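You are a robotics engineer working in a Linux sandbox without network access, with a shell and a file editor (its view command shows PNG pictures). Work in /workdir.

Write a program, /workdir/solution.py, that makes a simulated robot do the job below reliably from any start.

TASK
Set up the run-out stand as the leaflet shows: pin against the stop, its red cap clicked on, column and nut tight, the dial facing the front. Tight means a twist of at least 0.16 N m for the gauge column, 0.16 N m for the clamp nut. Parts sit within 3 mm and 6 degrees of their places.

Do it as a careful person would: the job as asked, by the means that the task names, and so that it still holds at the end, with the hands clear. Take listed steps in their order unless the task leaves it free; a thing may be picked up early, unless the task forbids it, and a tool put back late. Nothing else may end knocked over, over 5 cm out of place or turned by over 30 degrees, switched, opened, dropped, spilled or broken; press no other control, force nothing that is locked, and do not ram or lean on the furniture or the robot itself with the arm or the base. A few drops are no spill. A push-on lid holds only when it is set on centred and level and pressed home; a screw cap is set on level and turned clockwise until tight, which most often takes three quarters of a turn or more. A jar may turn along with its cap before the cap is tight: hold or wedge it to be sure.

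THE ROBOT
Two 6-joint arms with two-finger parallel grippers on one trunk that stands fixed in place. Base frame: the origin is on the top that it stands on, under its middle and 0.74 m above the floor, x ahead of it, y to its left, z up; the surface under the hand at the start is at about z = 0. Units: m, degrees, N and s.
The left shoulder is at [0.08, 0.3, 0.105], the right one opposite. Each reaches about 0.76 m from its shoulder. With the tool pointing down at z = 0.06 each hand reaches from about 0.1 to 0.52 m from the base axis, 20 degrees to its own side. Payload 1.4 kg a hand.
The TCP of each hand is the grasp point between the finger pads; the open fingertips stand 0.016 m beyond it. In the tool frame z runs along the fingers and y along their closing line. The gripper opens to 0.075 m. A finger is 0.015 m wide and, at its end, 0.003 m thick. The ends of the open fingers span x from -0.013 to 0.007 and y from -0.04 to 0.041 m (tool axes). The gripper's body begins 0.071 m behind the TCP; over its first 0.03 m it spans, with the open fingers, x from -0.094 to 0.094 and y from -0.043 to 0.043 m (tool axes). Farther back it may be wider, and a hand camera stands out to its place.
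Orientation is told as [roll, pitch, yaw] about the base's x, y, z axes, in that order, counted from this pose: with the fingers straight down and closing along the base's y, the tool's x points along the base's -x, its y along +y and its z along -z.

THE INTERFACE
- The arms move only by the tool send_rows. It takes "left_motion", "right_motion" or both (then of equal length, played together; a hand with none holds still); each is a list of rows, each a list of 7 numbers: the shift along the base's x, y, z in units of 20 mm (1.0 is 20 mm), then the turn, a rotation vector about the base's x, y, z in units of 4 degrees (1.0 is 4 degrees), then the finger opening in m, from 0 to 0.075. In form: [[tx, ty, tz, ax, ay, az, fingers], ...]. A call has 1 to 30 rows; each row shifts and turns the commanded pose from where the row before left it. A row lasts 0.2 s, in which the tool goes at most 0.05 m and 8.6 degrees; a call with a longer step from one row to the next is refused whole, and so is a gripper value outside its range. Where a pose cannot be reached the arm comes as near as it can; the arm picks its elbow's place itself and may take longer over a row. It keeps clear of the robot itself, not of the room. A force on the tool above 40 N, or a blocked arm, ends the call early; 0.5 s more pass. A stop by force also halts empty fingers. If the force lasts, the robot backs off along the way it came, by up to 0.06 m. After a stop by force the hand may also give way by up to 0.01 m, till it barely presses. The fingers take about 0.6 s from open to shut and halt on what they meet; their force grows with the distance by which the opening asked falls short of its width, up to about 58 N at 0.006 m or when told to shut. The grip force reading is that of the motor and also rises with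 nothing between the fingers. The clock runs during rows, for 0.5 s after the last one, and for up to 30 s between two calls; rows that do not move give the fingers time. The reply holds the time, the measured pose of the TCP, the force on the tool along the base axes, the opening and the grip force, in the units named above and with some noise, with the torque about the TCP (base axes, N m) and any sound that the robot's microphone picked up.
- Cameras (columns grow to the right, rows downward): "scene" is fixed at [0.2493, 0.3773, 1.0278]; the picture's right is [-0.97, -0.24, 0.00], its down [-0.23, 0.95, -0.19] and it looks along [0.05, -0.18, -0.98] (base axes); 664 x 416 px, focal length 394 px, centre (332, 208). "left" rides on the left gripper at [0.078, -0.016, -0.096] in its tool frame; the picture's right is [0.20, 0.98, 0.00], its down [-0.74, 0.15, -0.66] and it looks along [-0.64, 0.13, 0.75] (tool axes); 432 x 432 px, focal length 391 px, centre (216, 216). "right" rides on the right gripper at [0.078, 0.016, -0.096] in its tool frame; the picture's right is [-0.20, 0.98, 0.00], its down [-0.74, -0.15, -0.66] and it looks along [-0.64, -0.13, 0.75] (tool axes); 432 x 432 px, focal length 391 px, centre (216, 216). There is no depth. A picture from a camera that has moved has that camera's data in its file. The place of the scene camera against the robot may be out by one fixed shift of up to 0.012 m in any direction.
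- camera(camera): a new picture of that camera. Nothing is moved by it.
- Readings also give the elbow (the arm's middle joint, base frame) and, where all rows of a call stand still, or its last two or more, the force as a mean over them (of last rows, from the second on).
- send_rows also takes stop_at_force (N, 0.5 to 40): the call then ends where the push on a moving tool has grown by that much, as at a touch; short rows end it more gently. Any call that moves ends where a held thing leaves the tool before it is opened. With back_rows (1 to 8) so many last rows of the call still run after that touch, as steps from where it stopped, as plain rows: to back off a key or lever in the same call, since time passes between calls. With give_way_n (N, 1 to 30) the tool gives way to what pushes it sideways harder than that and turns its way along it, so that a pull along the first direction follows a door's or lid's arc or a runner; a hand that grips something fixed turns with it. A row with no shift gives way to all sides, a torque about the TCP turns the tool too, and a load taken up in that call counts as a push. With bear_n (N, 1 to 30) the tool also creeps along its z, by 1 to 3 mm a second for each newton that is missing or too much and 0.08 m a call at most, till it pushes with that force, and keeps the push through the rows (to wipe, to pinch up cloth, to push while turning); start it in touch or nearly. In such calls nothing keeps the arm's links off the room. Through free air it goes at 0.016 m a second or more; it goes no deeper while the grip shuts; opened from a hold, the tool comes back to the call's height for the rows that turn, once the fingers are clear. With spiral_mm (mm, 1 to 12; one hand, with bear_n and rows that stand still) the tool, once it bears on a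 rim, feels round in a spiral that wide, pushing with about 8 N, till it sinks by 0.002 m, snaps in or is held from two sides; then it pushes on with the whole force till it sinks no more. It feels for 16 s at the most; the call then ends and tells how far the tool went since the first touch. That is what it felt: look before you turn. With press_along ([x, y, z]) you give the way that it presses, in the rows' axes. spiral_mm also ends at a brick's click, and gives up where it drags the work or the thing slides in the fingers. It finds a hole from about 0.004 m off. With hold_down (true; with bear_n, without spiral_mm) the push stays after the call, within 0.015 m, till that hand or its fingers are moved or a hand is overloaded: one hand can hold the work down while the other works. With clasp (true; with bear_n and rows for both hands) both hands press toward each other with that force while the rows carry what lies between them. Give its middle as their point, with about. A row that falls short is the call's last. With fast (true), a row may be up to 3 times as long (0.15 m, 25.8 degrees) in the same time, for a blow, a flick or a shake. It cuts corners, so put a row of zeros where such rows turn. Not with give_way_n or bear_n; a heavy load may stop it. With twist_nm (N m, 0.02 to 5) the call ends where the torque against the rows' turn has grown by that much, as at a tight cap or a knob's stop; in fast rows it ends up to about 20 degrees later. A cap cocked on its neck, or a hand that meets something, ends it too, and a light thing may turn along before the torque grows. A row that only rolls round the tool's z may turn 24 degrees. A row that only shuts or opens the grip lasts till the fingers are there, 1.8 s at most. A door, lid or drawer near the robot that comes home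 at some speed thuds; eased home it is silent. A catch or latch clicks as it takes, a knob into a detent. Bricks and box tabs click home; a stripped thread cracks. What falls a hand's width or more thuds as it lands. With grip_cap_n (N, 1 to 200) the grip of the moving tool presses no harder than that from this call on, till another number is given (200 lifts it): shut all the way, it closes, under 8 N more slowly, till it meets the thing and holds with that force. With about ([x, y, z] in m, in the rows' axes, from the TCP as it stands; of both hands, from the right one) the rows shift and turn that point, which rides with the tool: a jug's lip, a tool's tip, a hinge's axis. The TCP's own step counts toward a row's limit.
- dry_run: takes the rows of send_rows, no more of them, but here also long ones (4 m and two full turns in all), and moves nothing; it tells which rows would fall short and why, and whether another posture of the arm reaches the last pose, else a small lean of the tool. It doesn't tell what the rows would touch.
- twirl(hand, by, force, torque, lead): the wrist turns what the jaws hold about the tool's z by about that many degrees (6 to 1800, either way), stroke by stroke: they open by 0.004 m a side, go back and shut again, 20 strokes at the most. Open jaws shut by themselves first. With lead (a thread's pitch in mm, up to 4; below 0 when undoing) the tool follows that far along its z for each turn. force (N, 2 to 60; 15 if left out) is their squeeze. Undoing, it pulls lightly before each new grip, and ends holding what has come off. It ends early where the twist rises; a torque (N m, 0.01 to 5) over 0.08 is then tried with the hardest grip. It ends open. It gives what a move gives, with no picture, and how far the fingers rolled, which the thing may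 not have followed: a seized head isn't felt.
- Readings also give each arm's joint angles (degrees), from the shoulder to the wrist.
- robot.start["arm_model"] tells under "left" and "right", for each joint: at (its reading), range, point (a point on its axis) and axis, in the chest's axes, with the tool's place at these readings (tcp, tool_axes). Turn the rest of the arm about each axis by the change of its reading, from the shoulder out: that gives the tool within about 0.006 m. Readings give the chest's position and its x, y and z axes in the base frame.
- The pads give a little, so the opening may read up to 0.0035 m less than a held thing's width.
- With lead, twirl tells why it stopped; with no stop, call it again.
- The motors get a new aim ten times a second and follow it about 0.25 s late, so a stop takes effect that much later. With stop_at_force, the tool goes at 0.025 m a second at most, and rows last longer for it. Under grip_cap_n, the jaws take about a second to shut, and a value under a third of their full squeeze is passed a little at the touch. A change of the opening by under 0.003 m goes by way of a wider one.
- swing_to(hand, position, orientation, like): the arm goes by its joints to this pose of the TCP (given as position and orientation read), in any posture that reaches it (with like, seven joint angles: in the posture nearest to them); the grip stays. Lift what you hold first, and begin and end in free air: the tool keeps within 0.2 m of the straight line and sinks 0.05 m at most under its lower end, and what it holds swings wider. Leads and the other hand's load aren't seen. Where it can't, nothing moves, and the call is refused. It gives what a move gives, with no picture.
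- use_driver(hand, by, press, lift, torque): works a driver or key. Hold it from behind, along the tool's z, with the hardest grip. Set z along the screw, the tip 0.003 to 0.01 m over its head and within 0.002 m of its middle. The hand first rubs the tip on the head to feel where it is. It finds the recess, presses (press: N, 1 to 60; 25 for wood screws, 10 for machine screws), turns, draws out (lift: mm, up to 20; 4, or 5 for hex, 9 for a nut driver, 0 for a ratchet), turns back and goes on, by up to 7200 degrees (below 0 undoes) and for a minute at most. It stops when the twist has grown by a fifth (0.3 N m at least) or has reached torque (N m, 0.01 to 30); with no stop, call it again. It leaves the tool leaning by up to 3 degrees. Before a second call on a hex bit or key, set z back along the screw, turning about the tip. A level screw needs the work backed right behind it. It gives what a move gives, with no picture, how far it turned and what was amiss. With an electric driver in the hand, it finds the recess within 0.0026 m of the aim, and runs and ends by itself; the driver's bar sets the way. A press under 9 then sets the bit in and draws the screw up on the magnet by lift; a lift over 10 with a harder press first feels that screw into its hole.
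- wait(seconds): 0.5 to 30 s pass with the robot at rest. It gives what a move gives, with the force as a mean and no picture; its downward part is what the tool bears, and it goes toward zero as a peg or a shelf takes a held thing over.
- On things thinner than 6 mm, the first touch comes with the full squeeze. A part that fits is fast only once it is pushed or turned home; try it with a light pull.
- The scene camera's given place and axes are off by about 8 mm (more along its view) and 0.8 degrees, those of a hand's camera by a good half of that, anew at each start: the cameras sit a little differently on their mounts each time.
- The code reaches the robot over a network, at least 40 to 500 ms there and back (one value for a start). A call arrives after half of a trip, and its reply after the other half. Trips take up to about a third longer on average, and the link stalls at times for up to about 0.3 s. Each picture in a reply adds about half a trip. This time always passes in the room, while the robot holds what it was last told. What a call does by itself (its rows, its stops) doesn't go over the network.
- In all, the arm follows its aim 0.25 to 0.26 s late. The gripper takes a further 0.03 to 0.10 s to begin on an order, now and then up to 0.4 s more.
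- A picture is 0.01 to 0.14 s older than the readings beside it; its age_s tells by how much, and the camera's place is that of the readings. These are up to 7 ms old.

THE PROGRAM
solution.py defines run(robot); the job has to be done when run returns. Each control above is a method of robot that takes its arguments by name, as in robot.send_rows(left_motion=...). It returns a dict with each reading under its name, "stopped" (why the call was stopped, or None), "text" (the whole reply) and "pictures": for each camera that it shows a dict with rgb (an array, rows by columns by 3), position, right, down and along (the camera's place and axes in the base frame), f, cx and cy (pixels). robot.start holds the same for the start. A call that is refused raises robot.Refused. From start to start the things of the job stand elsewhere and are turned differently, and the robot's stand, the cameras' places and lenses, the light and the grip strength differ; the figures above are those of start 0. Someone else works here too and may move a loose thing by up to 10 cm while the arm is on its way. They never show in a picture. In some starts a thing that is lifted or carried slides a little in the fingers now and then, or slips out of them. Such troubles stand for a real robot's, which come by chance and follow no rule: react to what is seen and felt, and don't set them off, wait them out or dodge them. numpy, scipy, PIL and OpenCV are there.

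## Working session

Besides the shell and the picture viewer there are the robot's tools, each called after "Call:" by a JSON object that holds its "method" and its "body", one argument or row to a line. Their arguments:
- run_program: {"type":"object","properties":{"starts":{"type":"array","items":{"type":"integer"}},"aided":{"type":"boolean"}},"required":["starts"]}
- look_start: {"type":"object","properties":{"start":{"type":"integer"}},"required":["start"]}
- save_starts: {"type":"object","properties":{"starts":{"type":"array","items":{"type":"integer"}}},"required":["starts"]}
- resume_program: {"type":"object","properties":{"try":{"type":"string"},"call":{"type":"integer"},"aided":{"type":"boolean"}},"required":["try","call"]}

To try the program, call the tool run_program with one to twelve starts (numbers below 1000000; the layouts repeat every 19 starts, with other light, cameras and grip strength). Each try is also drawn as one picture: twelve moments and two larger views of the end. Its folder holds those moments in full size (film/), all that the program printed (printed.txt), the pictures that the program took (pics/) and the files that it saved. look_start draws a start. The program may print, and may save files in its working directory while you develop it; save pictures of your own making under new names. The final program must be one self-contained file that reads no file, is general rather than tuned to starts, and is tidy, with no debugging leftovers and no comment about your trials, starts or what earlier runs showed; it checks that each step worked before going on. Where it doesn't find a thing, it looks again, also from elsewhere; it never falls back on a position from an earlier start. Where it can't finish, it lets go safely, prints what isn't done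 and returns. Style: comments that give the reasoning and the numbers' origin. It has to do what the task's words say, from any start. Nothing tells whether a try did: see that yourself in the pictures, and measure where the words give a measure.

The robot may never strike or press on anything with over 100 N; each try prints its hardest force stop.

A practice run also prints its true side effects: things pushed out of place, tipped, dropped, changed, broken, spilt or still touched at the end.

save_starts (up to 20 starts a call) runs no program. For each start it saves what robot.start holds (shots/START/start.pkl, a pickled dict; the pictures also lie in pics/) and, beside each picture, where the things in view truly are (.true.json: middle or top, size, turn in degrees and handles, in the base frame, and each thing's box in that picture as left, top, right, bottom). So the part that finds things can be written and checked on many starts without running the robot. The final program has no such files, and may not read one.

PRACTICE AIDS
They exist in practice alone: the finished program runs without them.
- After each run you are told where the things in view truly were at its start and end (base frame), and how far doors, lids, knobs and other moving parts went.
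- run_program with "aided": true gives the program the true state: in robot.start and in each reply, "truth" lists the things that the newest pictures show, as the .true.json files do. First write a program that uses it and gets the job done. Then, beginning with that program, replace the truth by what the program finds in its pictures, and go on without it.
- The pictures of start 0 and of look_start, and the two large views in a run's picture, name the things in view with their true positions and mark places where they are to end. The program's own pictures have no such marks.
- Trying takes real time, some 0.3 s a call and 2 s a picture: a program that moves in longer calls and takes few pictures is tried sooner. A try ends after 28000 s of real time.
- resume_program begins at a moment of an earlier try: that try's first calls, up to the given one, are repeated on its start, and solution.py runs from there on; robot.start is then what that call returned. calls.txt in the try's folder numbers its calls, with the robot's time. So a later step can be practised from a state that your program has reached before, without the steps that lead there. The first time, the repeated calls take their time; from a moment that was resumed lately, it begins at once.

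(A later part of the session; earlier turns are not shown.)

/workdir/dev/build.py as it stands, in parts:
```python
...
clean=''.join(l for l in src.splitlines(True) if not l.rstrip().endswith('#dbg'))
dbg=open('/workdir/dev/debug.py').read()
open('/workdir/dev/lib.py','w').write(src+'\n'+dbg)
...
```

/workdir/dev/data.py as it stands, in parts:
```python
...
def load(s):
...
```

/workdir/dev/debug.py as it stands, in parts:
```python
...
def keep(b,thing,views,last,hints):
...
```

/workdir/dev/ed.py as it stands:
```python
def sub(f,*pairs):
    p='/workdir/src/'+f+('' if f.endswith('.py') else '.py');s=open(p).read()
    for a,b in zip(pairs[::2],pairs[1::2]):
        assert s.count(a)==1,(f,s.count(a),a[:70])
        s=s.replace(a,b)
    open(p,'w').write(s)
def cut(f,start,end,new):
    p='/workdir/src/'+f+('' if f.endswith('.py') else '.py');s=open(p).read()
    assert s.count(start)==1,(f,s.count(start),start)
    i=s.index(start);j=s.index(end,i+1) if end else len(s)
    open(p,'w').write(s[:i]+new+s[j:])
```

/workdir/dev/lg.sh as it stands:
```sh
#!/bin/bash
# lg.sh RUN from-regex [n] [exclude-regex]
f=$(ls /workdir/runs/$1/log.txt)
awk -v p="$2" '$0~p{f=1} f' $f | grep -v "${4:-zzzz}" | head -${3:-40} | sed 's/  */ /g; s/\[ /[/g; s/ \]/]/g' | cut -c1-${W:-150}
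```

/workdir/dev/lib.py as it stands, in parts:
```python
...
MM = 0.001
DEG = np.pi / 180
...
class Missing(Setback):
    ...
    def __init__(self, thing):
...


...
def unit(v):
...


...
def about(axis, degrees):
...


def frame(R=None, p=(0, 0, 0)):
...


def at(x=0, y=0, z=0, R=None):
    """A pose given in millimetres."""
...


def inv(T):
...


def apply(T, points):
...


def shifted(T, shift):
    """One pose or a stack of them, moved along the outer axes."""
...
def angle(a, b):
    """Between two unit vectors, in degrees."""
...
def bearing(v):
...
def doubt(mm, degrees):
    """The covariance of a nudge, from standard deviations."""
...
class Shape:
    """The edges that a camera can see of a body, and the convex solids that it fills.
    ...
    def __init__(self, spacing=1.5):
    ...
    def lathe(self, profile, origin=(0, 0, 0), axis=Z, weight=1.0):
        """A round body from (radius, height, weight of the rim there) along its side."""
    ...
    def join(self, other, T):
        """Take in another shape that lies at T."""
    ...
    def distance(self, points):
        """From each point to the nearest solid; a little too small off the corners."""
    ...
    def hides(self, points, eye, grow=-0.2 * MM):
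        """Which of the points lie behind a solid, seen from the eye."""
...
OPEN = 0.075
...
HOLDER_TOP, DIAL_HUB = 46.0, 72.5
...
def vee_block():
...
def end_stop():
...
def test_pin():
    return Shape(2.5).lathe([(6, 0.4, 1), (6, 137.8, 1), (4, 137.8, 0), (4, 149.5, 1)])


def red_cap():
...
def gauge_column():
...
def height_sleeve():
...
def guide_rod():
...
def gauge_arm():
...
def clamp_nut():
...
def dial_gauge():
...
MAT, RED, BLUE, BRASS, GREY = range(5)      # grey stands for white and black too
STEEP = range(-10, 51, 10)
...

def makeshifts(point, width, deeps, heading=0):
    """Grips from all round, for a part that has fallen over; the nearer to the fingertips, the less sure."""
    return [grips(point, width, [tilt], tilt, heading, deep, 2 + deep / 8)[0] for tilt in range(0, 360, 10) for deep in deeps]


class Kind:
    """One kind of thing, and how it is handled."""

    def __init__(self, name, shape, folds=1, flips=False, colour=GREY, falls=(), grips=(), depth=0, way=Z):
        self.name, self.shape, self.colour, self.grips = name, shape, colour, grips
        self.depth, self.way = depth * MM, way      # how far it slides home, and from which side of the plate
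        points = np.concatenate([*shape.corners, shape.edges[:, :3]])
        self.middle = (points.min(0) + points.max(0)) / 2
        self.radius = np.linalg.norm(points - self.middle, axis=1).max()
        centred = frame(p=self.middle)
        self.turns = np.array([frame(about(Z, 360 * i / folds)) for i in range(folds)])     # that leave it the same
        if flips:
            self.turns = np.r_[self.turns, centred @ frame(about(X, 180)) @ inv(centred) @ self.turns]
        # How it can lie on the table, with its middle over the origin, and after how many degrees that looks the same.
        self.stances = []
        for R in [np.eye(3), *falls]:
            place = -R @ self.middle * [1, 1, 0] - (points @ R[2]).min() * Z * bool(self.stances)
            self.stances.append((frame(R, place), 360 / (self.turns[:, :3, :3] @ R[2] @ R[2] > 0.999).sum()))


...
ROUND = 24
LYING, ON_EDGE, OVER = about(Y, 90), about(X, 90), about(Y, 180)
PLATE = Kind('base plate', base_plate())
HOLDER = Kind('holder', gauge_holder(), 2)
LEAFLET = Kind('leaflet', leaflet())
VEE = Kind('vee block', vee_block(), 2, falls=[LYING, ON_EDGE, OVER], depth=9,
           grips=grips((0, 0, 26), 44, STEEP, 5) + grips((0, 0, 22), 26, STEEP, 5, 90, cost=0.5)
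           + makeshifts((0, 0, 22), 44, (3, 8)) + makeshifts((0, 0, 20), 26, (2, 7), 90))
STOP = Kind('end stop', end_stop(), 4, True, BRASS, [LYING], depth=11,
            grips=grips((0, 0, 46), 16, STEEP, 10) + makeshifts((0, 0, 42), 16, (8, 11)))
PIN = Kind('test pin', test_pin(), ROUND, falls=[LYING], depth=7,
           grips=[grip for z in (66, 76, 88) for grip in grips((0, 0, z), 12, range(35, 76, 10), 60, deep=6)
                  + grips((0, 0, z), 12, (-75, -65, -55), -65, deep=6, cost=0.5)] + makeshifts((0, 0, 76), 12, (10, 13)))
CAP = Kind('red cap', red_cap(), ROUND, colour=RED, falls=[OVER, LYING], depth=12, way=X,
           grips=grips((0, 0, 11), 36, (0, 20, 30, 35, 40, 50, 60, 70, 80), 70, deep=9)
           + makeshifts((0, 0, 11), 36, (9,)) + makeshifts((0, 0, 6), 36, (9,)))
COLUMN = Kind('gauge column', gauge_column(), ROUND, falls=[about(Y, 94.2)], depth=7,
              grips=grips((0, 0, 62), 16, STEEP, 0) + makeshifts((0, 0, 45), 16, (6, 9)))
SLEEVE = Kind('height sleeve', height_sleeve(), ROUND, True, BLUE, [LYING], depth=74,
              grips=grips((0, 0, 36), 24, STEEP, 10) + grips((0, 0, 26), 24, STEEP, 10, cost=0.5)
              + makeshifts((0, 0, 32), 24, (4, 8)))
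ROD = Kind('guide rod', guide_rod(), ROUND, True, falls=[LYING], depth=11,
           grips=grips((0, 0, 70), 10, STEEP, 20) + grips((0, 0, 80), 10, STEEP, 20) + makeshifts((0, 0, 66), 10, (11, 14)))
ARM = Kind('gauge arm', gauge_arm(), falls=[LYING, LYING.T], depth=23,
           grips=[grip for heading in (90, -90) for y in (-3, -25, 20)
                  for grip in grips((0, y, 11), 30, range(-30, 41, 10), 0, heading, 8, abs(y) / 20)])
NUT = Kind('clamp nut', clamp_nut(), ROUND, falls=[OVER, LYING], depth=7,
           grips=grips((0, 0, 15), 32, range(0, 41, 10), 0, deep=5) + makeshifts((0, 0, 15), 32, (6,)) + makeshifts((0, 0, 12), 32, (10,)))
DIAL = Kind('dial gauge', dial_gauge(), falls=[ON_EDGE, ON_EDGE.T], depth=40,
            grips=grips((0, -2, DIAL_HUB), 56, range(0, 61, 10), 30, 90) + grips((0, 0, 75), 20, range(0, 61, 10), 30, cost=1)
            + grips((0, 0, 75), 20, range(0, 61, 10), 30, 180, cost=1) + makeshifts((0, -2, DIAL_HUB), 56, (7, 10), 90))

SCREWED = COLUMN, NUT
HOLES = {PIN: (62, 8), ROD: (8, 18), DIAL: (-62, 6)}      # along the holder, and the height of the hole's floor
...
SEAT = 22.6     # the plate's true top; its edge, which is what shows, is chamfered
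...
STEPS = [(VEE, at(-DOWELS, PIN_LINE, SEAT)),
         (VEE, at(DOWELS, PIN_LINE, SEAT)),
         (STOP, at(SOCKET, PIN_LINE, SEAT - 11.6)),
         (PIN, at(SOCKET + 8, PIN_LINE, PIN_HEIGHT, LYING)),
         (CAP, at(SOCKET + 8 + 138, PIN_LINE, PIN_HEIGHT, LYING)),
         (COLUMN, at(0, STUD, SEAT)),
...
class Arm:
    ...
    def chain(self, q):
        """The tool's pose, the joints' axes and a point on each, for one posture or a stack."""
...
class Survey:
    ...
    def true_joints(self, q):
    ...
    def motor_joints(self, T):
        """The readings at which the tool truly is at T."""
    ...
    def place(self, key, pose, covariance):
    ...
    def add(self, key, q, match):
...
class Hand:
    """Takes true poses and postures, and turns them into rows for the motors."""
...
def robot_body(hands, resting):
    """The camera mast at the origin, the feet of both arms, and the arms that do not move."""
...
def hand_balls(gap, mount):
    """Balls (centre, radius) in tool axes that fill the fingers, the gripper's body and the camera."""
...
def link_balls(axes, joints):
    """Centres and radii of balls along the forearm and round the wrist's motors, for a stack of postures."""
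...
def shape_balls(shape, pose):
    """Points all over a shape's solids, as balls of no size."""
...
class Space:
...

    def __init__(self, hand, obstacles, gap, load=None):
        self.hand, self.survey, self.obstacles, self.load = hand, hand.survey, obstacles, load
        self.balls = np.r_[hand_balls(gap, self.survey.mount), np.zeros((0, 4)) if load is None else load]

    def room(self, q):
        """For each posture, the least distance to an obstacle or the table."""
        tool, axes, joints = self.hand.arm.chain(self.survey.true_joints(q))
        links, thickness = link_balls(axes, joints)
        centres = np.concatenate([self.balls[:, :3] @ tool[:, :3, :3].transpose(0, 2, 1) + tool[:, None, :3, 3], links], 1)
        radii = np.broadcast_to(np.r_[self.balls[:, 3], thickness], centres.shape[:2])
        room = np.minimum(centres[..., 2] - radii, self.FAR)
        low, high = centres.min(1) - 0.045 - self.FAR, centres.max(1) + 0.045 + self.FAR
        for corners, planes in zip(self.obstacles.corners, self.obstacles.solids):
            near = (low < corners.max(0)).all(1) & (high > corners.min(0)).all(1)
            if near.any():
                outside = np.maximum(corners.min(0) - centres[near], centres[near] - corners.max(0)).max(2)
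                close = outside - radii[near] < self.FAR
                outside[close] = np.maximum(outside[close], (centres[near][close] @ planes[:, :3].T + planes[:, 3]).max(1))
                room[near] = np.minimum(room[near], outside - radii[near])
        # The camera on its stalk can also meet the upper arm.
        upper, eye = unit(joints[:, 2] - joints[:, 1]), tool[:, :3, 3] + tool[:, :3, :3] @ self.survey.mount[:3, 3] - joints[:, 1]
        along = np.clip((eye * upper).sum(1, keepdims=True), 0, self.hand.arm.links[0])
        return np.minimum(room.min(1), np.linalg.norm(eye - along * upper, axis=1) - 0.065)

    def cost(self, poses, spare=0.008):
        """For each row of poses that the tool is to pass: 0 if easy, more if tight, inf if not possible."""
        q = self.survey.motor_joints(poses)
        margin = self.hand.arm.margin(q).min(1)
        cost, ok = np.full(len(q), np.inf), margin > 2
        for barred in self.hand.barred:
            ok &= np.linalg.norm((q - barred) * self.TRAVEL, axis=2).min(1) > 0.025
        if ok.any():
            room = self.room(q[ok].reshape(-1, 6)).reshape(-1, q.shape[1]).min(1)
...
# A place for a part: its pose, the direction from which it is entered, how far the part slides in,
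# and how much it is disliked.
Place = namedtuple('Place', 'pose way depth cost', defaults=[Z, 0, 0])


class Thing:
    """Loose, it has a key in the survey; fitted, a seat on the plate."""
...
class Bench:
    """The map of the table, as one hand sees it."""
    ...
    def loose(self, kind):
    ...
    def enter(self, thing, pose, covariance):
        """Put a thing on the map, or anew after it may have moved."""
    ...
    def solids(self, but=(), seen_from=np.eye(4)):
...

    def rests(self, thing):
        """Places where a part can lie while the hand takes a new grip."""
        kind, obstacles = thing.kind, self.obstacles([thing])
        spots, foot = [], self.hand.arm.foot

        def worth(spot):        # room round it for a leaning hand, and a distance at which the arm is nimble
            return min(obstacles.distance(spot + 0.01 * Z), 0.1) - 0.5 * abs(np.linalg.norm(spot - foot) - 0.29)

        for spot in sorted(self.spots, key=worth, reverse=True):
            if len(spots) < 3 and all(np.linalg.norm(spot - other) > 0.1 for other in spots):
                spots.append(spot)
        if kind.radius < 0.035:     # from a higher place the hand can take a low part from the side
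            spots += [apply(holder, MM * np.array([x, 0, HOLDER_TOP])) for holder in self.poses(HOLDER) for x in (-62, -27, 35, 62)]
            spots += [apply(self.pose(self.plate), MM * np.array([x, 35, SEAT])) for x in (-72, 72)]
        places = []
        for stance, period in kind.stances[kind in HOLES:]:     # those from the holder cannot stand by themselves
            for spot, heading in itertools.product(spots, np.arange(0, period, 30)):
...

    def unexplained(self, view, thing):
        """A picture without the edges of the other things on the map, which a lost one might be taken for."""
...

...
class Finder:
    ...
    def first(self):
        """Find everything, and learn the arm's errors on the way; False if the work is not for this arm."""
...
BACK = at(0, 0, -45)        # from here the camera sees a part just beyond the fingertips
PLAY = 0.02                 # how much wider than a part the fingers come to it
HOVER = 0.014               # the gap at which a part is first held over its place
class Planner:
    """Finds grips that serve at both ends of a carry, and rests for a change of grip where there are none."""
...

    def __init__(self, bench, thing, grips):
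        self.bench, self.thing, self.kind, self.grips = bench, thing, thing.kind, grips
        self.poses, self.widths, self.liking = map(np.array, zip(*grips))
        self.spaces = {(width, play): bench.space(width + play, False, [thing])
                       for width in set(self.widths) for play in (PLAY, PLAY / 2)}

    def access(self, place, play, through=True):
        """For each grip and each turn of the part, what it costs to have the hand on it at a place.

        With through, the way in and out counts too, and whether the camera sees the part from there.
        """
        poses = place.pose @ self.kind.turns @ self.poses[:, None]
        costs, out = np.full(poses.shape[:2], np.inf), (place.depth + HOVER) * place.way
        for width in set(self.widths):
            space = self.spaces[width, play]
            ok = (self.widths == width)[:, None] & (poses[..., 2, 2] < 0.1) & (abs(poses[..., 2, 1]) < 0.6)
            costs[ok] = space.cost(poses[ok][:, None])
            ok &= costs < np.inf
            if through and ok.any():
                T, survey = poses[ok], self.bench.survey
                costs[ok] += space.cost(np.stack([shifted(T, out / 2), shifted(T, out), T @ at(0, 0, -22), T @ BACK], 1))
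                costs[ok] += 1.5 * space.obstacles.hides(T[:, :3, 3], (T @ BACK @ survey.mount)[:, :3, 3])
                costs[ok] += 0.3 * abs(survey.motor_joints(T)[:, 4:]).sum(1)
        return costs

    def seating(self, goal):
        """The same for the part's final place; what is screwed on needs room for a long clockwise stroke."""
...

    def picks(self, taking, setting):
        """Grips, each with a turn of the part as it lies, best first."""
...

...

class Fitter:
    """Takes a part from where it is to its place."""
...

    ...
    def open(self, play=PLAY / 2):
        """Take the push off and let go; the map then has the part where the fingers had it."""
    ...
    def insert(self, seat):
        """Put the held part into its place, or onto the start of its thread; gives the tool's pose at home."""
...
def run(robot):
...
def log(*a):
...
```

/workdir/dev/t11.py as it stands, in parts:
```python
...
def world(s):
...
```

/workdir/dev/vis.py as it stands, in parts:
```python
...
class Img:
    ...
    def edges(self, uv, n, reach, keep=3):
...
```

```bash
cd /workdir
for s in 0 2 3 6 10 14; do echo "== $s"; grep "INDUCED\|truly" runs/021_start$s/log.txt | sed 's/  */ /g; s/\[ /[/g; s/^\[[0-9]*\]//; s/\] \[[-0-9. ]*\]$/]/' | cut -c1-100 | uniq | tr '\n' ' ' | sed 's/INDUCED/\nI/g'; echo; done
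```

```text
== 0
 
I 26 39 [213.3 215.2 51.6]  truly [([0.307, 0.226, 0.043], 72.0, 0), ([0.221, 0.252, 0.02], -76.0, 0)]  
I 8 42 [275.5 71.5 71.5]  truly [([0.218, 0.022, 0.018], -137.0, 128)]  
I 13 39 [217.6 95.5 94.2]  truly [([0.145, 0.096, 0.008], 151.0, 0)]  truly [([0.172, 0.052, 0.014], -160.0, 37)]  
I 6 23 [288.5 49.4 65.5]  truly [([0.228, 0.038, 0.013], -148.0, 52)] 
== 2
 
I 6 14 [308.8 267.5 76.9]  truly [([0.322, 0.372, 0.013], -130.0, 90), ([0.341, 0.502, 0.02], -85.0, 0)]  
I 7 21 [399.5 372.2 78.7]  truly [([0.385, 0.427, 0.008], -55.0, 90)]  
I 12 39 [454.6 144.1 95. ]  truly [([0.403, 0.151, 0.006], 168.0, 90)] 
== 3
 
I 6 22 [405.3 418.3 68.9]  truly [([0.38, 0.475, 0.008], 118.0, 90)] 
== 6
 
I 22 30 [238.2 218.3 78. ]  truly [([0.325, 0.239, 0.043], -135.0, 0), ([0.26, 0.254, 0.022], 41.0, 90)]  
I 15 32 [354.6 181. 122.3]  truly [([0.466, 0.116, 0.006], -14.0, 90)] 
== 10
 
I 35 37 [347.7 -152.8 70.7]  truly [([0.318, -0.117, 0.036], 102.0, 90)]  
I 12 41 [184.6 -186.7 53.5]  truly [([0.344, -0.148, 0.043], 113.0, 0), ([0.187, -0.149, 0.02], 29.0, 0)]  
I 27 31 [335.9 -115.5 78.5]  truly [([0.267, -0.126, 0.031], -143.0, 0)]  
I 26 44 [289.2 -171.9 84.5]  truly [([0.24, -0.206, 0.006], 44.0, 90)]  
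I 27 33 [400.1 -187.5 150.5]  truly [([0.437, -0.195, 0.038], -85.0, 90)] 
== 14
 truly [([0.579, -0.399, 0.025], -70.0, 0)]  
I 7 13 [295. -196.5 75.4]  truly [([0.259, -0.093, 0.013], -35.0, 90), ([0.168, -0.08, 0.02], 75.0, 0)]  
I 34 36 [368.9 -261.2 69.2]  truly [([0.302, -0.207, 0.043], 146.0, 0), ([0.367, -0.239, 0.043], -29.0, 0)]  
I 9 26 [487.6 -255.1 74.7]  truly [([0.502, -0.291, 0.012], -123.0, 90)]  
I 14 23 [326.6 -157. 120.1]  truly [([0.29, -0.129, 0.028], 33.0, 90)]  
I 8 34 [363.2 -366.1 68.1]  truly [([0.363, -0.402, 0.008], -122.0, 0)]  
I 16 31 [317.1 -110.2 128.9]  truly [([0.274, 0.078, 0.01], 141.0, 90)] 
```

```bash
cd /workdir; cat > dev/st.py <<'E'
from lib import *
import pickle,time,sys,lib
BYNAME={k.name:k for k in (PLATE,HOLDER,LEAFLET,VEE,STOP,PIN,CAP,COLUMN,SLEEVE,ROD,ARM,NUT,DIAL)}
class R: pass
def state(run,name):
    D=pickle.load(open('/workdir/runs/%s/%s.pkl'%(run,name),'rb'));r=R()
    r.start=D.get('start') or pickle.load(open('/workdir/shots/%d/start.pkl'%(int(run.split('start')[1])%19),'rb'))
    hands=[Hand(r,x) for x in('left','right')];h,idle=hands if D['side']=='left' else hands[::-1]
    idle.q=np.r_[idle.q[0],Hand.DRAWN_IN];h.q=D['q'];s=h.survey
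    b=Bench(h,robot_body(hands,[idle]));s.errors=D['errors'];s.mount=D['mount'];b.spots=D.get('spots',[])
    for n,pose,seat,*held in D['things']:
        t=b.plate if n==PLATE.name else Thing(BYNAME[n]);b.enter(t,pose,doubt(1,1));t.seat=seat
        if held and held[0]: b.held,b.hold=t,inv(h.tool)@pose
    s.errors=D['errors'];s.mount=D['mount']
    return b,D
E
W=140 dev/lg.sh 021_start3 'INDUCED' 22 'KEYS\|rank\|sight' | cut -c1-130; echo; W=150 dev/lg.sh 021_start6 'STEP 3 test pin ind' 30 'KEYS\|rank\|sight\|  plate' | head -19; grep -m3 "out of reach" runs/021_start6/log.txt | cut -c1-330 | grep KEYS
```

```text
[796] INDUCED 6 22 [405.3 418.3 68.9] [-179.9 7.8 -145.4]
[797] STEP 2 end stop induced t=516
[808] found end stop [376. 477. 8.] TRUE [([0.38, 0.475, 0.008], 118.0, 90)] 62
[808] truly [([0.38, 0.475, 0.008], 118.0, 90)]
[811] plan end stop direct inf 60
[811] via 11.6 [355.9 233.8 22.4] [0. 0. 0.]
[817] pick end stop [9.5 0. 47.5] [180. -60. 180.] [30. -4. 113. 40. 2. 5.]
[822] gripped 0.0155 55.2 [-0.48 0.09 -1.31 -0. -0.29 0.14]
[824] hold score 0.61 len 62 [-0.26 -0.05 -3.73 -1.2 -12.97 -0.02] SLID 65
[825] STEP 2 end stop the arm cannot bring the end stop to its place t=545
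[833] STEP 2 end stop the arm cannot bring the end stop to its place t=545
[834] STEP 2 end stop the arm cannot bring the end stop to its place t=545
[842] STEP 2 end stop the arm cannot bring the end stop to its place t=545
[843] STEP 2 end stop the arm cannot bring the end stop to its place t=545
[852] STEP 2 end stop the arm cannot bring the end stop to its place t=545
[853] STEP 2 end stop the arm cannot bring the end stop to its place t=545
[861] STEP 2 end stop the arm cannot bring the end stop to its place t=545
[865] END ['end stop', 'test pin', 'red cap', 'gauge column', 'height sleeve', 'guide rod', 'gauge arm', 'clamp nut', 'dial gauge'

[1025] STEP 3 test pin induced t=621
[1268] no route [-92. -5. 74. 99. 0. 0.]
[1377] found test pin [468. 130. 8.] TRUE [([0.466, 0.116, 0.006], -14.0, 90)] 90
[1377] truly [([0.466, 0.116, 0.006], -14.0, 90)]
[1378] plan test pin direct 4.5 0
[1385] pick test pin [12.8 0. 73.7] [0. -80. 0.] [-28. 41. 47. 91. 4. 81.]
[1394] gripped 0.0113 51.2 [0.76 0.15 0.14 -0.04 -0.1 -0.07]
[1396] hold score 0.71 len 52 [0.2 -0.15 0.27 -0.32 3.32 2.38] 95
[1411] hold score 0.86 len 56 [0. -0.05 0.05 -0.11 0.92 0.77] 96
[1411] miss [-3.36 -1.19 -13.6 -1.51 1.9 -1.] aside 0.0
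[1416] hold score 0.91 len 59 [-1.19 -0.17 -0.91 -0.08 -9.95 0.94] SLID 98
[1416] miss [-3.15 -1.63 -15.32 -7.72 7.98 0.21] aside 0.0
[1421] hold score 0.69 len 56 [0.05 0.14 -0.01 0.45 -1.73 -1.48] 100
[1421] miss [1.58 -1.82 -2.96 -1.17 1.36 -1.7] aside 0.0
[1429] hold score 0.68 len 55 [0.09 0.1 0.02 0.84 -1.12 -2.43] 102
[1430] miss [1.96 0.38 1.2 1.09 -0.85 -1.37] aside 0.0
[1439] hold score 0.71 len 54 [0.12 0.14 0.02 0.71 -2.46 -2.17] 104
[1439] miss [-1.05 1.46 -2.13 -0.64 1.11 0.19] aside 0.0
[1447] slide level 9.0 short 9.5 [-1.6 -1.5 -0.] [0.8 -0.2 -0.2] [1.9 0.7 7.3]
[ 887]    KEYS {'left hand out of reach, approached as far as the arm can': "row 8 (row 8: the arm would meet the robot's body; short by 0.006 m and 0.0 degrees)"}
```

```bash
cd /workdir; python dev/mont.py tmp/m.png 4 0.42 4 runs/021_start3/d065*.jpg runs/021_start6/d{095,098,100}*.jpg; W=130 dev/lg.sh 021_start6 'slide level 9.0 short 9.5' 9 'KEYS\|rank\|sight\|  plate' | tail -7
```

```text
[1450] slide level 5.0 short 7.6 [-3.2 -3.8 -0.] [1.4 -0.7 -0.4] [3.5 0.6 11.]
[1452] slide push 5 short 8.1 [-1.6 -2.6 -0.] [1. -1. -0.4] [0. 0.6 4.5]
[1453] slide push 10 short 7.8 [-2.1 -3.1 -0.] [1.2 -0.8 -0.4] [3.2 -1.2 9.]
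[1455] slide push 15 short 7.0 [-2.1 -2.5 -0.] [1.3 -0.8 -0.5] [1.4 -0.7 11.3]
[1456] hold score 0.65 len 62 [-0.52 -0.67 0.78 0.57 0.07 -0.36] 106
[1456] insert test pin 0 short 3.2 False
[1460] hold score 0.64 len 62 [-0.73 -0.7 0.7 0.6 -1.69 -0.35] 107
```

View /workdir/tmp/m.png

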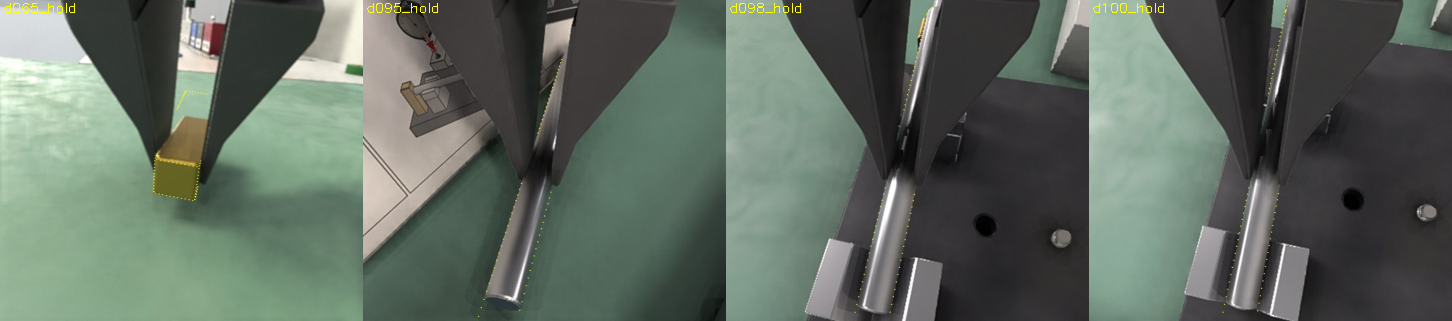

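```bash
cd /workdir; python - <<'E'
import sys; sys.path.insert(0,'/workdir/dev')
from ed import *
# ---- faster room
cut('e_hand',"    def __init__(self, hand, obstacles, gap, load=None):","        # The camera on its stalk can also",'''    def __init__(self, hand, obstacles, gap, load=None):
        self.hand, self.survey, self.obstacles, self.load = hand, hand.survey, obstacles, load
        balls = hand_balls(gap, self.survey.mount)
        # Balls go in groups, and only the groups that come near a solid's box are tested against it.
        groups = np.digitize(balls[:, 2], [-0.058, -0.02]) + 3 * (balls[:, 0] > 0.02)
        self.groups = [balls[groups == group] for group in set(groups)] + ([] if load is None else [load])
        self.boxes = np.array([(corners.min(0), corners.max(0)) for corners in obstacles.corners])

    def _clearance(self, centres, radii):
        room = np.minimum((centres[..., 2] - radii).min(1), self.FAR)
        low, high = (centres - radii[:, None]).min(1), (centres + radii[:, None]).max(1)
        apart = np.maximum(self.boxes[:, 0, None] - high, low - self.boxes[:, 1, None]).max(2)
        for i in np.argsort(apart.min(1)):
            near = (apart[i] < room) & (room > -0.03)
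            if near.any():
                points, planes = centres[near], self.obstacles.solids[i]
                outside = np.maximum(self.boxes[i, 0] - points, points - self.boxes[i, 1]).max(2)
                close = outside - radii < room[near, None]
                outside[close] = np.maximum(outside[close], (points[close] @ planes[:, :3].T + planes[:, 3]).max(1))
                room[near] = np.minimum(room[near], (outside - radii).min(1))
        return room

    def room(self, q):
        """For each posture, the least distance to an obstacle or the table."""
        tool, axes, joints = self.hand.arm.chain(self.survey.true_joints(q))
        room = self._clearance(*link_balls(axes, joints))
        for balls in self.groups:
            free = room > -0.03
            if free.any():
                centres = balls[:, :3] @ tool[free, :3, :3].transpose(0, 2, 1) + tool[free, None, :3, 3]
                room[free] = np.minimum(room[free], self._clearance(centres, balls[:, 3]))
''')
sub('e_hand',"np.minimum(room.min(1), np.linalg.norm(eye","np.minimum(room, np.linalg.norm(eye")
# ---- parts
sub('b_parts',
"""    return Shape(2.5).lathe([(6, 0.4, 1), (6, 137.8, 1), (4, 137.8, 0), (4, 149.5, 1)])
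""","""    # The ends weigh more, as only they tell which way round it lies.
    shape = Shape(2.5).lathe([(6, 0.4, 2), (6, 137.8, 2)])
    return shape.lathe([(4, 137.8, 0), (4, 149.5, 0.7)], weight=3)
""",
"""def makeshifts(point, width, deeps, heading=0):
    \"\"\"Grips from all round, for a part that has fallen over; the nearer to the fingertips, the less sure.\"\"\"
    return [grips(point, width, [tilt], tilt, heading, deep, 2 + deep / 8)[0] for tilt in range(0, 360, 10) for deep in deeps]
""","""def makeshifts(point, width, deeps, heading=0, cost=2.0, step=10):
    \"\"\"Grips from all round, for a part that has fallen over; the nearer to the fingertips, the less sure.\"\"\"
    return [grips(point, width, [tilt], tilt, heading, deep, cost + deep / 8)[0] for tilt in range(0, 360, step) for deep in deeps]


def rescues(heights, width, deep):
    \"\"\"Grips toward the ends of a long part, for getting it out of a corner.\"\"\"
    return [grip for z in heights for grip in grips((0, 0, z), width, (-110, -90, -70, 70, 90, 110), 0, deep=deep, cost=1)]
""",
"falls=(), grips=(), depth=0, way=Z):\n","falls=(), grips=(), depth=0, way=Z, rights=0, twin=None):\n",
"""        points = np.concatenate([*shape.corners, shape.edges[:, :3]])
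""","""        self.rights = rights        # let go leaning by so many degrees, it still comes to stand
        self.twins = [] if twin is None else [twin]     # leads to another pose that looks nearly the same
        points = np.concatenate([*shape.corners, shape.edges[:, :3]])
""")
cut('b_parts',"VEE = Kind(","SCREWED = ",'''VEE = Kind('vee block', vee_block(), 2, falls=[LYING, ON_EDGE, OVER], depth=9, rights=26,
           grips=grips((0, 0, 26), 44, STEEP, 5) + grips((0, 0, 22), 26, STEEP, 5, 90, cost=0.5)
           + makeshifts((0, 0, 22), 44, (3, 8)) + makeshifts((0, 0, 20), 26, (2, 7), 90))
STOP = Kind('end stop', end_stop(), 4, True, BRASS, [LYING], depth=11,
            grips=grips((0, 0, 46), 16, STEEP, 10) + makeshifts((0, 0, 38), 16, (7, 10)) + rescues([54], 16, 8))
PIN = Kind('test pin', test_pin(), ROUND, falls=[LYING], depth=7, twin=at(0, 0, 138.2, OVER),
           grips=[grip for z in (66, 76, 88) for grip in grips((0, 0, z), 12, range(35, 76, 10), 60, deep=6)
                  + grips((0, 0, z), 12, (-75, -65, -55), -65, deep=6, cost=0.5)]
           + makeshifts((0, 0, 74), 12, (10, 12)) + rescues((20, 46, 102, 126), 12, 11))
CAP = Kind('red cap', red_cap(), ROUND, colour=RED, falls=[OVER, LYING, about(Y, 128)], depth=12, way=X, rights=35,
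           grips=grips((0, 0, 11), 36, (0, 20, 30, 35, 40, 50, 60, 70, 80), 70, deep=9)
           + makeshifts((0, 0, 11), 36, (9,)) + makeshifts((0, 0, 6), 36, (9,)))
COLUMN = Kind('gauge column', gauge_column(), ROUND, falls=[about(Y, 94.2)], depth=7, rights=12,
              grips=grips((0, 0, 62), 16, STEEP, 0) + makeshifts((0, 0, 42), 16, (6, 9)) + rescues((24, 68), 16, 7))
SLEEVE = Kind('height sleeve', height_sleeve(), ROUND, True, BLUE, [LYING], depth=74, rights=12,
              grips=grips((0, 0, 36), 24, STEEP, 10) + grips((0, 0, 26), 24, STEEP, 10, cost=0.5)
              + makeshifts((0, 0, 32), 24, (4, 8)) + rescues([44], 24, 8))
ROD = Kind('guide rod', guide_rod(), ROUND, True, falls=[LYING], depth=11,
           grips=grips((0, 0, 70), 10, STEEP, 20) + grips((0, 0, 80), 10, STEEP, 20)
           + makeshifts((0, 0, 62), 10, (11, 13)) + rescues((47, 84), 10, 12))
ARM = Kind('gauge arm', gauge_arm(), falls=[LYING, LYING.T], depth=23, rights=45, twin=frame(about(Z, 180)),
           grips=[grip for heading in (90, -90) for y in (-3, -25, 20)
                  for grip in grips((0, y, 11), 30, range(-30, 41, 10), 0, heading, 8, abs(y) / 20)]
           + [grip._replace(pose=at(0, 0, 8, edge) @ grip.pose) for edge in (LYING, LYING.T) for heading in (90, -90)
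              for y in (-35, 0, 35) for grip in grips((0, y, 9), 16, (-20, 0, 20, 40), 0, heading, 9, 2 + abs(y) / 20)])
NUT = Kind('clamp nut', clamp_nut(), ROUND, falls=[OVER, LYING, about(Y, 52.5)], depth=7, rights=18,
           grips=grips((0, 0, 15), 32, range(0, 41, 10), 0, deep=5) + makeshifts((0, 0, 15), 32, (6, 10)))
DIAL = Kind('dial gauge', dial_gauge(), falls=[ON_EDGE, ON_EDGE.T], depth=40,
            grips=grips((0, -2, DIAL_HUB), 56, range(0, 61, 10), 30, 90) + grips((0, 0, 75), 20, range(0, 61, 10), 30, cost=1)
            + grips((0, 0, 75), 20, range(0, 61, 10), 30, 180, cost=1)
            + [grip for heading in (90, -90) for grip in makeshifts((0, 0, DIAL_HUB), 56, (6, 10), heading)])

''')
# ---- bench
sub('f_bench',"""# and how much it is disliked.
Place = namedtuple('Place', 'pose way depth cost', defaults=[Z, 0, 0])
""","""# how much it is disliked, and the pose that the part then sinks into, if that is another.
Place = namedtuple('Place', 'pose way depth cost ends', defaults=[Z, 0, 0, None])
""")
cut('f_bench',"    def rests(self, thing):","    def unexplained(",'''    def free_spots(self, thing):
        \"\"\"Three spots on the table with room for a leaning hand, at a distance where the arm is nimble.\"\"\"
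        obstacles, foot, spots = self.obstacles([thing]), self.hand.arm.foot, []

        def worth(spot):
            return min(obstacles.distance(spot + 0.01 * Z), 0.1) - 0.5 * abs(np.linalg.norm(spot - foot) - 0.29)

        for spot in sorted(self.spots, key=worth, reverse=True):
            if len(spots) < 3 and all(np.linalg.norm(spot - other) > 0.08 for other in spots):
                spots.append(spot)
        return spots

    def rests(self, thing):
        \"\"\"Places where a part can lie while the hand takes a new grip.\"\"\"
        kind, obstacles, spots, places = thing.kind, self.obstacles([thing]), self.free_spots(thing), []
        if kind in (CAP, NUT):      # from a higher place the hand can take a low part from the side
            spots += [apply(holder, MM * np.array([x, 0, HOLDER_TOP])) for holder in self.poses(HOLDER) for x in (-62, -27, 35, 62)]
            spots += [apply(self.pose(self.plate), MM * np.array([x, 35, SEAT])) for x in (-72, 72)]
        for stance, period in kind.stances[kind in HOLES:]:     # those from the holder cannot stand by themselves
            for spot, heading in itertools.product(spots, np.arange(0, period, 30)):
                pose = frame(about(Z, heading), spot) @ stance
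                points = apply(pose, np.concatenate(kind.shape.corners))
                points[:, 2] = np.maximum(points[:, 2], spot[2] + 0.009)
                rolls = len(kind.turns) >= ROUND and abs(stance[2, 2]) < 0.9
                if obstacles.distance(points).min() > 0.007 and not (rolls and spot[2] > 0):
                    places.append(Place(pose, cost=9 * rolls))
        if kind is DIAL:            # in the gauge arm it can stand facing any way
            places += [Place(self.pose(self.plate) @ dict(STEPS)[DIAL] @ frame(about(Z, heading)), Z, kind.depth, 2)
                       for heading in range(30, 360, 30)]
        return places

''')
# ---- planner
cut('h_fitter',"    def __init__(self, bench, thing, grips):","    def seating(self",'''    def __init__(self, bench, thing, grips):
        self.bench, self.thing, self.kind, self.grips = bench, thing, thing.kind, grips
        self.poses, self.widths, self.liking = map(np.array, zip(*grips))
        self.space = functools.cache(lambda gap: bench.space(min(gap, OPEN), False, [thing]))

    def access(self, place, play, through=True, usable=True):
        """For each grip and each turn of the part, what it costs to have the hand on it at a place.

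        With through, the way in and out counts too, and whether the camera sees the part from there.
        """
        poses = place.pose @ self.kind.turns @ self.poses[:, None]
        costs, out = np.full(poses.shape[:2], np.inf), (place.depth + HOVER) * place.way
        level = 0.75 if self.kind is ARM else 0.6       # how far the closing line may be from level, as a sine
        for width in set(self.widths):
            space = self.space(width + play)
            ok = ((self.widths == width) & usable)[:, None] & (poses[..., 2, 2] < 0.1) & (abs(poses[..., 2, 1]) < level)
            costs[ok] = space.cost(poses[ok][:, None])
            ok &= costs < np.inf
            if through and ok.any():
                T, survey = poses[ok], self.bench.survey
                costs[ok] += space.cost(np.stack([shifted(T, out / 2), shifted(T, out), T @ at(0, 0, -22), T @ BACK], 1))
                costs[ok] += 1.5 * space.obstacles.hides(T[:, :3, 3], (T @ BACK @ survey.mount)[:, :3, 3])
                costs[ok] += 0.3 * abs(survey.motor_joints(T)[:, 4:]).sum(1)
        return costs

''')
cut('h_fitter',"    def picks(self","class Fitter:",'''    def releases(self, rest):
        """The poses in which a part may be let go to come to a rest: just so, a little higher, or leaning."""
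        if rest.depth:
            return [rest]
        kind, pose = self.kind, rest.pose
        places = [rest, rest._replace(pose=shifted(pose, 0.004 * Z), cost=rest.cost + 4, ends=pose)]
        points, slack = apply(pose, np.concatenate(kind.shape.corners)), kind.rights if pose[2, 2] > 0.99 else 15
        axes = [axis for axis in pose[:3, :3].T if abs(axis[2]) < 0.1 and slack and points[:, 2].min() < 0.005]
        for axis, lean in itertools.product(axes, (-slack, slack)):
            R = about(axis, lean)
            edge = points[(points @ R[2]).argmin()]     # it pivots on what touches first
            places.append(Place(frame(R, [*edge[:2], 0] - R @ edge) @ pose, cost=rest.cost + 4, ends=pose))
        return places

    def rests(self, setting, loosely):
        """The ways of letting a part go from which it can get to its place, each at the cost of that.

        With them come the costs of each grip for the next leg. Loosely allows more than the exact rests.
        """
        rests = self.bench.rests(self.thing)
        takes = np.array([self.access(rest, PLAY).min(1) for rest in rests]).reshape(len(rests), len(self.grips))
        takes += 0.5 * self.liking + self.REGRIP
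        onward, puts, places = (takes + setting).min(1), {}, []
        for _ in range(4):      # rests from which the place is reached in one leg, in two, and so on
            for i in np.argsort(onward)[:12]:
                if onward[i] < np.inf and i not in puts:
                    options = self.releases(rests[i]) if loosely else [rests[i]]
                    puts[i] = np.min([self.access(place, PLAY / 2).min(1) + place.cost for place in options], 0)
            leg = np.min([np.full(len(self.grips), np.inf)] + [puts[i] + onward[i] for i in puts], 0)
            onward = np.minimum(onward, (takes + leg).min(1))
        for i in puts:
            places += [place._replace(cost=place.cost + onward[i]) for place in self.releases(rests[i])]
        return places, leg

    def setting(self, goal):
        return self.seating(goal).min(1) + self.liking

    def first_leg(self, start, goal):
        """The rests to choose from if the part cannot go straight to its place, and the picks that get it there.

        A pick is a grip, a turn of the part as it lies, and the fingers' play; the best comes first.
        """
        plays, setting = (PLAY, 0.35 * PLAY), self.setting(goal)
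        taking = np.array([self.access(start, play) + 3 * (play < PLAY) for play in plays])
        least, rests, leg = taking.min((0, 2)), [], setting
        for loosely, fair in (False, self.REGRIP + 3), (True, 6 * self.REGRIP):
            if (least + leg).min() > fair and least.min() < np.inf:
                places, costs = self.rests(setting, loosely)
                if (least + costs + 0.5 * self.liking).min() < (least + leg).min():
                    rests, leg = places, costs + 0.5 * self.liking
        log(' plan', self.kind.name, 'direct %.1f' % (least + setting).min(), *(['via %.1f' % (least + leg).min(), len(rests)] if rests else []))  #dbg
        if (least + leg).min() == np.inf:       # from somewhere else it may go better
            rests, leg = None, self.liking
        total = taking + leg[:, None]
        order = zip(*np.unravel_index(np.argsort(total, None)[:12], total.shape))
        return rests, [(self.grips[g], self.kind.turns[i], plays[p]) for p, g, i in order if total[p, g, i] < np.inf]


''')
sub('h_fitter',"through=True, usable=True):","through=True):","((self.widths == width) & usable)[:, None]","(self.widths == width)[:, None]")
E
python dev/build.py --lib; cat > dev/mc.py <<'E'
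"""mc.py kindword n : Monte Carlo of the planner for parts lying anywhere near their carry path"""
from t11 import *
import lib
lib.log=lambda *a:None
def setup(s,n):
    b=world(s);b.spots+= [b.hand.arm.foot+r*about(Z,h+bearing(b.pose(b.plate)[:3,3]-b.hand.arm.foot))[:,0] for r in (.23,.28,.33) for h in range(-72,73,6)]
    for kind,seat in STEPS[:n]: b.loose(kind)[0].seat=seat
    return b
def sample_drop(b,n,rng,st=None):
    kind,seat=STEPS[n];th=b.loose(kind)[0];P=b.pose(b.plate);a,g=b.pose(th)[:3,3],(P@seat)[:3,3];ob=b.obstacles([th]);S=kind.stances[kind in HOLES:]
    pts0=shape_balls(kind.shape,np.eye(4))[:,:3]
    while True:
        p=(a+(g-a)*rng.random())*[1,1,0]+rng.normal(0,0.035,3)*[1,1,0];i=rng.integers(len(S)) if st is None else st
        loc=apply(inv(P),p);on=abs(loc[0])<0.1 and abs(loc[1])<0.062
        pose=frame(about(Z,rng.random()*360),p+on*SEAT*MM*Z)@S[i][0]
        pts=apply(pose,pts0);pts[:,2]=np.maximum(pts[:,2],on*SEAT*MM+0.002)
        if ob.distance(pts).min()>0.0003: b.enter(th,pose,doubt(1,1));return th,i,on,ob.distance(pts+0.008*Z*on).min()
if __name__=='__main__':
  rng=np.random.default_rng(int(sys.argv[3]) if len(sys.argv)>3 else 0)
  for n in map(int,sys.argv[1].split(',')):
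    out=[];t0=time.time();kind,seat=STEPS[n]
    for k in range(int(sys.argv[2])):
        s=int(rng.integers(19))
        try: b=setup(s,n);th,i,on,d=sample_drop(b,n,rng)
        except IndexError: continue
        P=b.pose(b.plate);goal=Place(P@seat,P[:3,:3]@kind.way,kind.depth)
        rests,picks=Planner(b,th,kind.grips).first_leg(Place(b.pose(th)),goal)
        r=np.linalg.norm(b.pose(th)[:2,3]-b.hand.arm.foot[:2])
        out.append(('NOGRIP[L%d st%d %s d%.0f r%.2f]'%(s,i,'plate' if on else 'table',d*1e3,r) if not picks else 'NOWAY[L%d st%d %s]'%(s,i,'plate' if on else 'table') if rests is None else ('v%d'%i if rests else 'd%d'%i)))
    print(kind.name,' '.join(sorted(out)),'%.0fs'%((time.time()-t0)/len(out)),flush=True)
E
cd dev; export OMP_NUM_THREADS=1; (timeout 550 python mc.py 1,2,3,4,5 14 > ../tmp/mc1 2>&1 &); timeout 550 python mc.py 6,7,8,9,10 14; sleep 5; cat ../tmp/mc1
```

```text
height sleeve NOGRIP[L13 st1 plate d6 r0.28] d0 d0 d0 d0 d0 d1 d1 d1 d1 d1 v1 v1 2s
guide rod d0 d0 d0 d0 d0 d0 d0 d0 d0 d0 v0 v0 v0 2s
gauge arm NOGRIP[L2 st0 table d2 r0.13] d0 v0 v0 v0 v1 v1 v2 v2 v2 v2 v2 v2 4s
clamp nut NOGRIP[L13 st2 plate d-4 r0.25] NOWAY[L1 st1 table] NOWAY[L2 st1 plate] NOWAY[L3 st1 plate] NOWAY[L7 st1 table] d2 d2 d2 d3 v2 v2 v3 v3 v3 10s
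dial gauge NOGRIP[L11 st1 table d11 r0.36] NOWAY[L13 st0 table] NOWAY[L2 st0 table] NOWAY[L8 st0 table] v0 v1 v1 v1 3s
vee block NOWAY[L12 st1 table] NOWAY[L12 st3 table] NOWAY[L3 st3 plate] d0 d0 d0 d1 d2 d2 d2 v1 v1 4s
end stop d0 d0 d0 d0 d1 d1 v1 v1 v1 v1 v1 v1 v1 v1 1s
test pin d0 d0 d0 d0 d0 d0 d0 d0 d0 v0 v0 1s
red cap d0 d2 d2 d2 d2 d3 d3 d3 d3 d3 v0 v1 v1 v1 6s
gauge column d0 d0 d0 d0 d0 d0 d0 d0 d0 d1 v1 v1 2s
```

```bash
cd /workdir; python - <<'E'
import sys,re; sys.path.insert(0,'/workdir/dev')
from ed import *
p='/workdir/src/b_parts.py';s=open(p).read();s=re.sub(r' rights=\d+,','',s);open(p,'w').write(s)
sub('b_parts',"        self.rights = rights        # let go leaning by so many degrees, it still comes to stand\n","")
cut('h_fitter',"        kind, pose = self.kind, rest.pose\n","    def setting(self",'''        pose = rest.pose
        places = [rest, rest._replace(pose=shifted(pose, 0.004 * Z), cost=rest.cost + 4, ends=pose)]
        points, middle = apply(pose, np.concatenate(self.kind.shape.corners)), apply(pose, self.kind.middle)
        base = points[points[:, 2] < 0.0015]
        for side in np.r_[pose[:3, :3].T, -pose[:3, :3].T] if len(base) else ():
            edge = base[(base @ side).argmax()]
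            reach = (edge - middle) @ side
            # It stays 12 degrees short of tipping over that edge, and its middle falls 2 cm at the most.
            lean = min(np.arctan2(reach, middle[2]) / DEG - 12, np.arctan2(0.02, reach) / DEG, 45)
            if abs(side[2]) < 0.1 and lean > 8:
                R = about(unit(np.cross(Z, side)), lean)
                leaning = frame(R, edge - R @ edge) @ pose
                lift = -apply(leaning, np.concatenate(self.kind.shape.corners))[:, 2].min()
                places.append(Place(shifted(leaning, lift * Z), cost=rest.cost + 4, ends=pose))
        return places

    def rests(self, setting, loosely):
        """The ways of letting a part go from which it can get to its place, each at the cost of that.

        With them come the costs of each grip for the next leg. Loosely counts on more than the exact rests.
        """
        rests = self.bench.rests(self.thing)
        holds = np.array([self.access(rest, PLAY).min(1) for rest in rests]).reshape(len(rests), len(self.grips))
        takes, puts = holds + 0.5 * self.liking + self.REGRIP, holds + np.array([rest.cost for rest in rests])[:, None]
        onward, eased = (takes + setting).min(1), set()
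        for _ in range(5):      # rests from which the place is reached in one leg, in two, and so on
            for i in [i for i in np.argsort(onward + 50 * np.isin(range(len(rests)), list(eased))) if onward[i] < np.inf][:14 * loosely]:
                if i not in eased:
                    puts[i] = np.min([self.access(place, PLAY / 2).min(1) + place.cost for place in self.releases(rests[i])], 0)
                    eased.add(i)
            leg = (puts + onward[:, None]).min(0, initial=np.inf)
            onward = np.minimum(onward, (takes + leg).min(1))
        return [rest._replace(cost=rest.cost + cost) for rest, cost in zip(rests, onward) if cost < np.inf], leg

''')
sub('h_fitter',"""The ways of letting a part go from which it can get to its place, each at the cost of that.""","The rests from which the part can get to its place, each at the cost of that.")
E
python dev/build.py --lib; cd dev; export OMP_NUM_THREADS=1; (timeout 560 python mc.py 1,9 24 1 > ../tmp/mc1 2>&1 &); timeout 560 python mc.py 10,8,6,7,3 24 1; sleep 45; cat ../tmp/mc1
```

```text
dial gauge NOGRIP[L10 st0 table d3 r0.34] NOGRIP[L15 st0 table d1 r0.28] NOGRIP[L8 st0 plate d0 r0.26] d1 d1 d1 d1 v0 v0 v0 v0 v0 v1 v1 v1 v1 v1 v1 v1 v1 v1 2s
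gauge arm NOGRIP[L18 st2 table d4 r0.15] d0 d0 d0 v0 v0 v1 v1 v1 v1 v1 v1 v1 v1 v1 v2 v2 v2 v2 v2 v2 v2 10s
height sleeve NOGRIP[L12 st1 plate d2 r0.27] NOGRIP[L9 st1 plate d6 r0.25] d0 d0 d0 d0 d0 d0 d0 d0 d0 d0 d1 d1 d1 d1 d1 v1 v1 v1 v1 1s
guide rod NOGRIP[L11 st0 plate d4 r0.21] NOGRIP[L2 st0 table d1 r0.22] d0 d0 d0 d0 d0 d0 d0 d0 d0 d0 v0 v0 v0 v0 v0 v0 v0 v0 v0 v0 v0 3s
test pin NOGRIP[L17 st0 table d3 r0.44] NOGRIP[L4 st0 table d3 r0.37] d0 d0 d0 d0 d0 d0 d0 d0 d0 d0 d0 d0 d0 d0 d0 d0 d0 d0 v0 v0 1s
vee block d0 d0 d0 d0 d0 d0 d0 d0 d0 d2 v1 v2 v2 v2 v3 v3 v3 v3 v3 v3 v3 v3 3s
clamp nut NOGRIP[L17 st3 table d2 r0.41] NOGRIP[L9 st3 table d4 r0.28] NOWAY[L1 st1 plate] NOWAY[L10 st1 plate] NOWAY[L11 st1 plate] NOWAY[L17 st1 table] NOWAY[L3 st1 plate] NOWAY[L3 st1 plate] NOWAY[L5 st1 plate] NOWAY[L8 st1 table] NOWAY[L8 st1 table] NOWAY[L8 st1 table] d0 d0 d0 d0 d0 d2 d3 v0 v0 v2 14s
```

```bash
cd /workdir; python - <<'E'
import sys,re; sys.path.insert(0,'/workdir/dev')
from ed import *
sub('b_parts',"+ makeshifts((0, 0, 15), 32, (6, 10)))","+ makeshifts((0, 0, 15), 32, (7,)) + makeshifts((0, 0, 12), 32, (11,)))")
E
python dev/build.py --lib; cd dev; cat > t20.py <<'E'
from mc import *
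rng=np.random.default_rng(3);n=int(sys.argv[1]);st=int(sys.argv[2])
for s in map(int,sys.argv[3:]):
    b=setup(s,n);kind,seat=STEPS[n];th,i,on,d=sample_drop(b,n,rng,st);P=b.pose(b.plate);goal=Place(P@seat,P[:3,:3]@kind.way,kind.depth);t0=time.time();chain=[]
    start=Place(b.pose(th))
    for hop in range(6):
        pl=Planner(b,th,kind.grips);rests,picks=pl.first_leg(start,goal)
        if not picks or rests is None: chain.append('FAIL' if picks else 'NOGRIP');break
        if not rests: chain.append('goal');break
        g=picks[0][0];p1=Planner(b,th,[g]);pls=[q for r in rests for q in p1.releases(r)]
        c=[p1.access(p,PLAY/2).min()+p.cost for p in pls];p=pls[int(np.argmin(c))];e=p.pose if p.ends is None else p.ends
        chain.append('%s z%.0f tilt%.0f(%.0f) c%.0f'%('S' if p.depth else '',apply(e,kind.middle)[2]*1e3,angle(e[:3,2],Z),angle(p.pose[:3,2],Z),min(c)))
        b.enter(th,e,doubt(1,1));start=Place(e,Z,p.depth)
    print(s,'plate' if on else 'table',' > '.join(chain),'%.0fs'%(time.time()-t0),flush=True)
E
export OMP_NUM_THREADS=1; (timeout 500 python t20.py 10 0 1 2 8 13 14 10 > ../tmp/mc1 2>&1 &); timeout 500 python t20.py 9 1 1 8 10 17; cat ../tmp/mc1
```

```text
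1 table  z16 tilt90(111) c27 > goal 35s
8 table  z16 tilt90(111) c27 > goal 31s
10 table  z16 tilt90(111) c26 > goal 30s
17 table  z16 tilt90(111) c26 > goal 30s
1 table  z10 tilt90(90) c20 > S z120 tilt0(0) c11 > goal 7s
2 table  z10 tilt90(90) c25 > S z120 tilt0(0) c16 > S z120 tilt0(0) c8 > goal 9s
8 table NOGRIP 0s
13 table  z10 tilt90(90) c26 > S z120 tilt0(0) c16 > S z120 tilt0(0) c8 > goal 9s
14 plate S z120 tilt0(0) c10 > goal 3s
10 plate NOGRIP 0s
```

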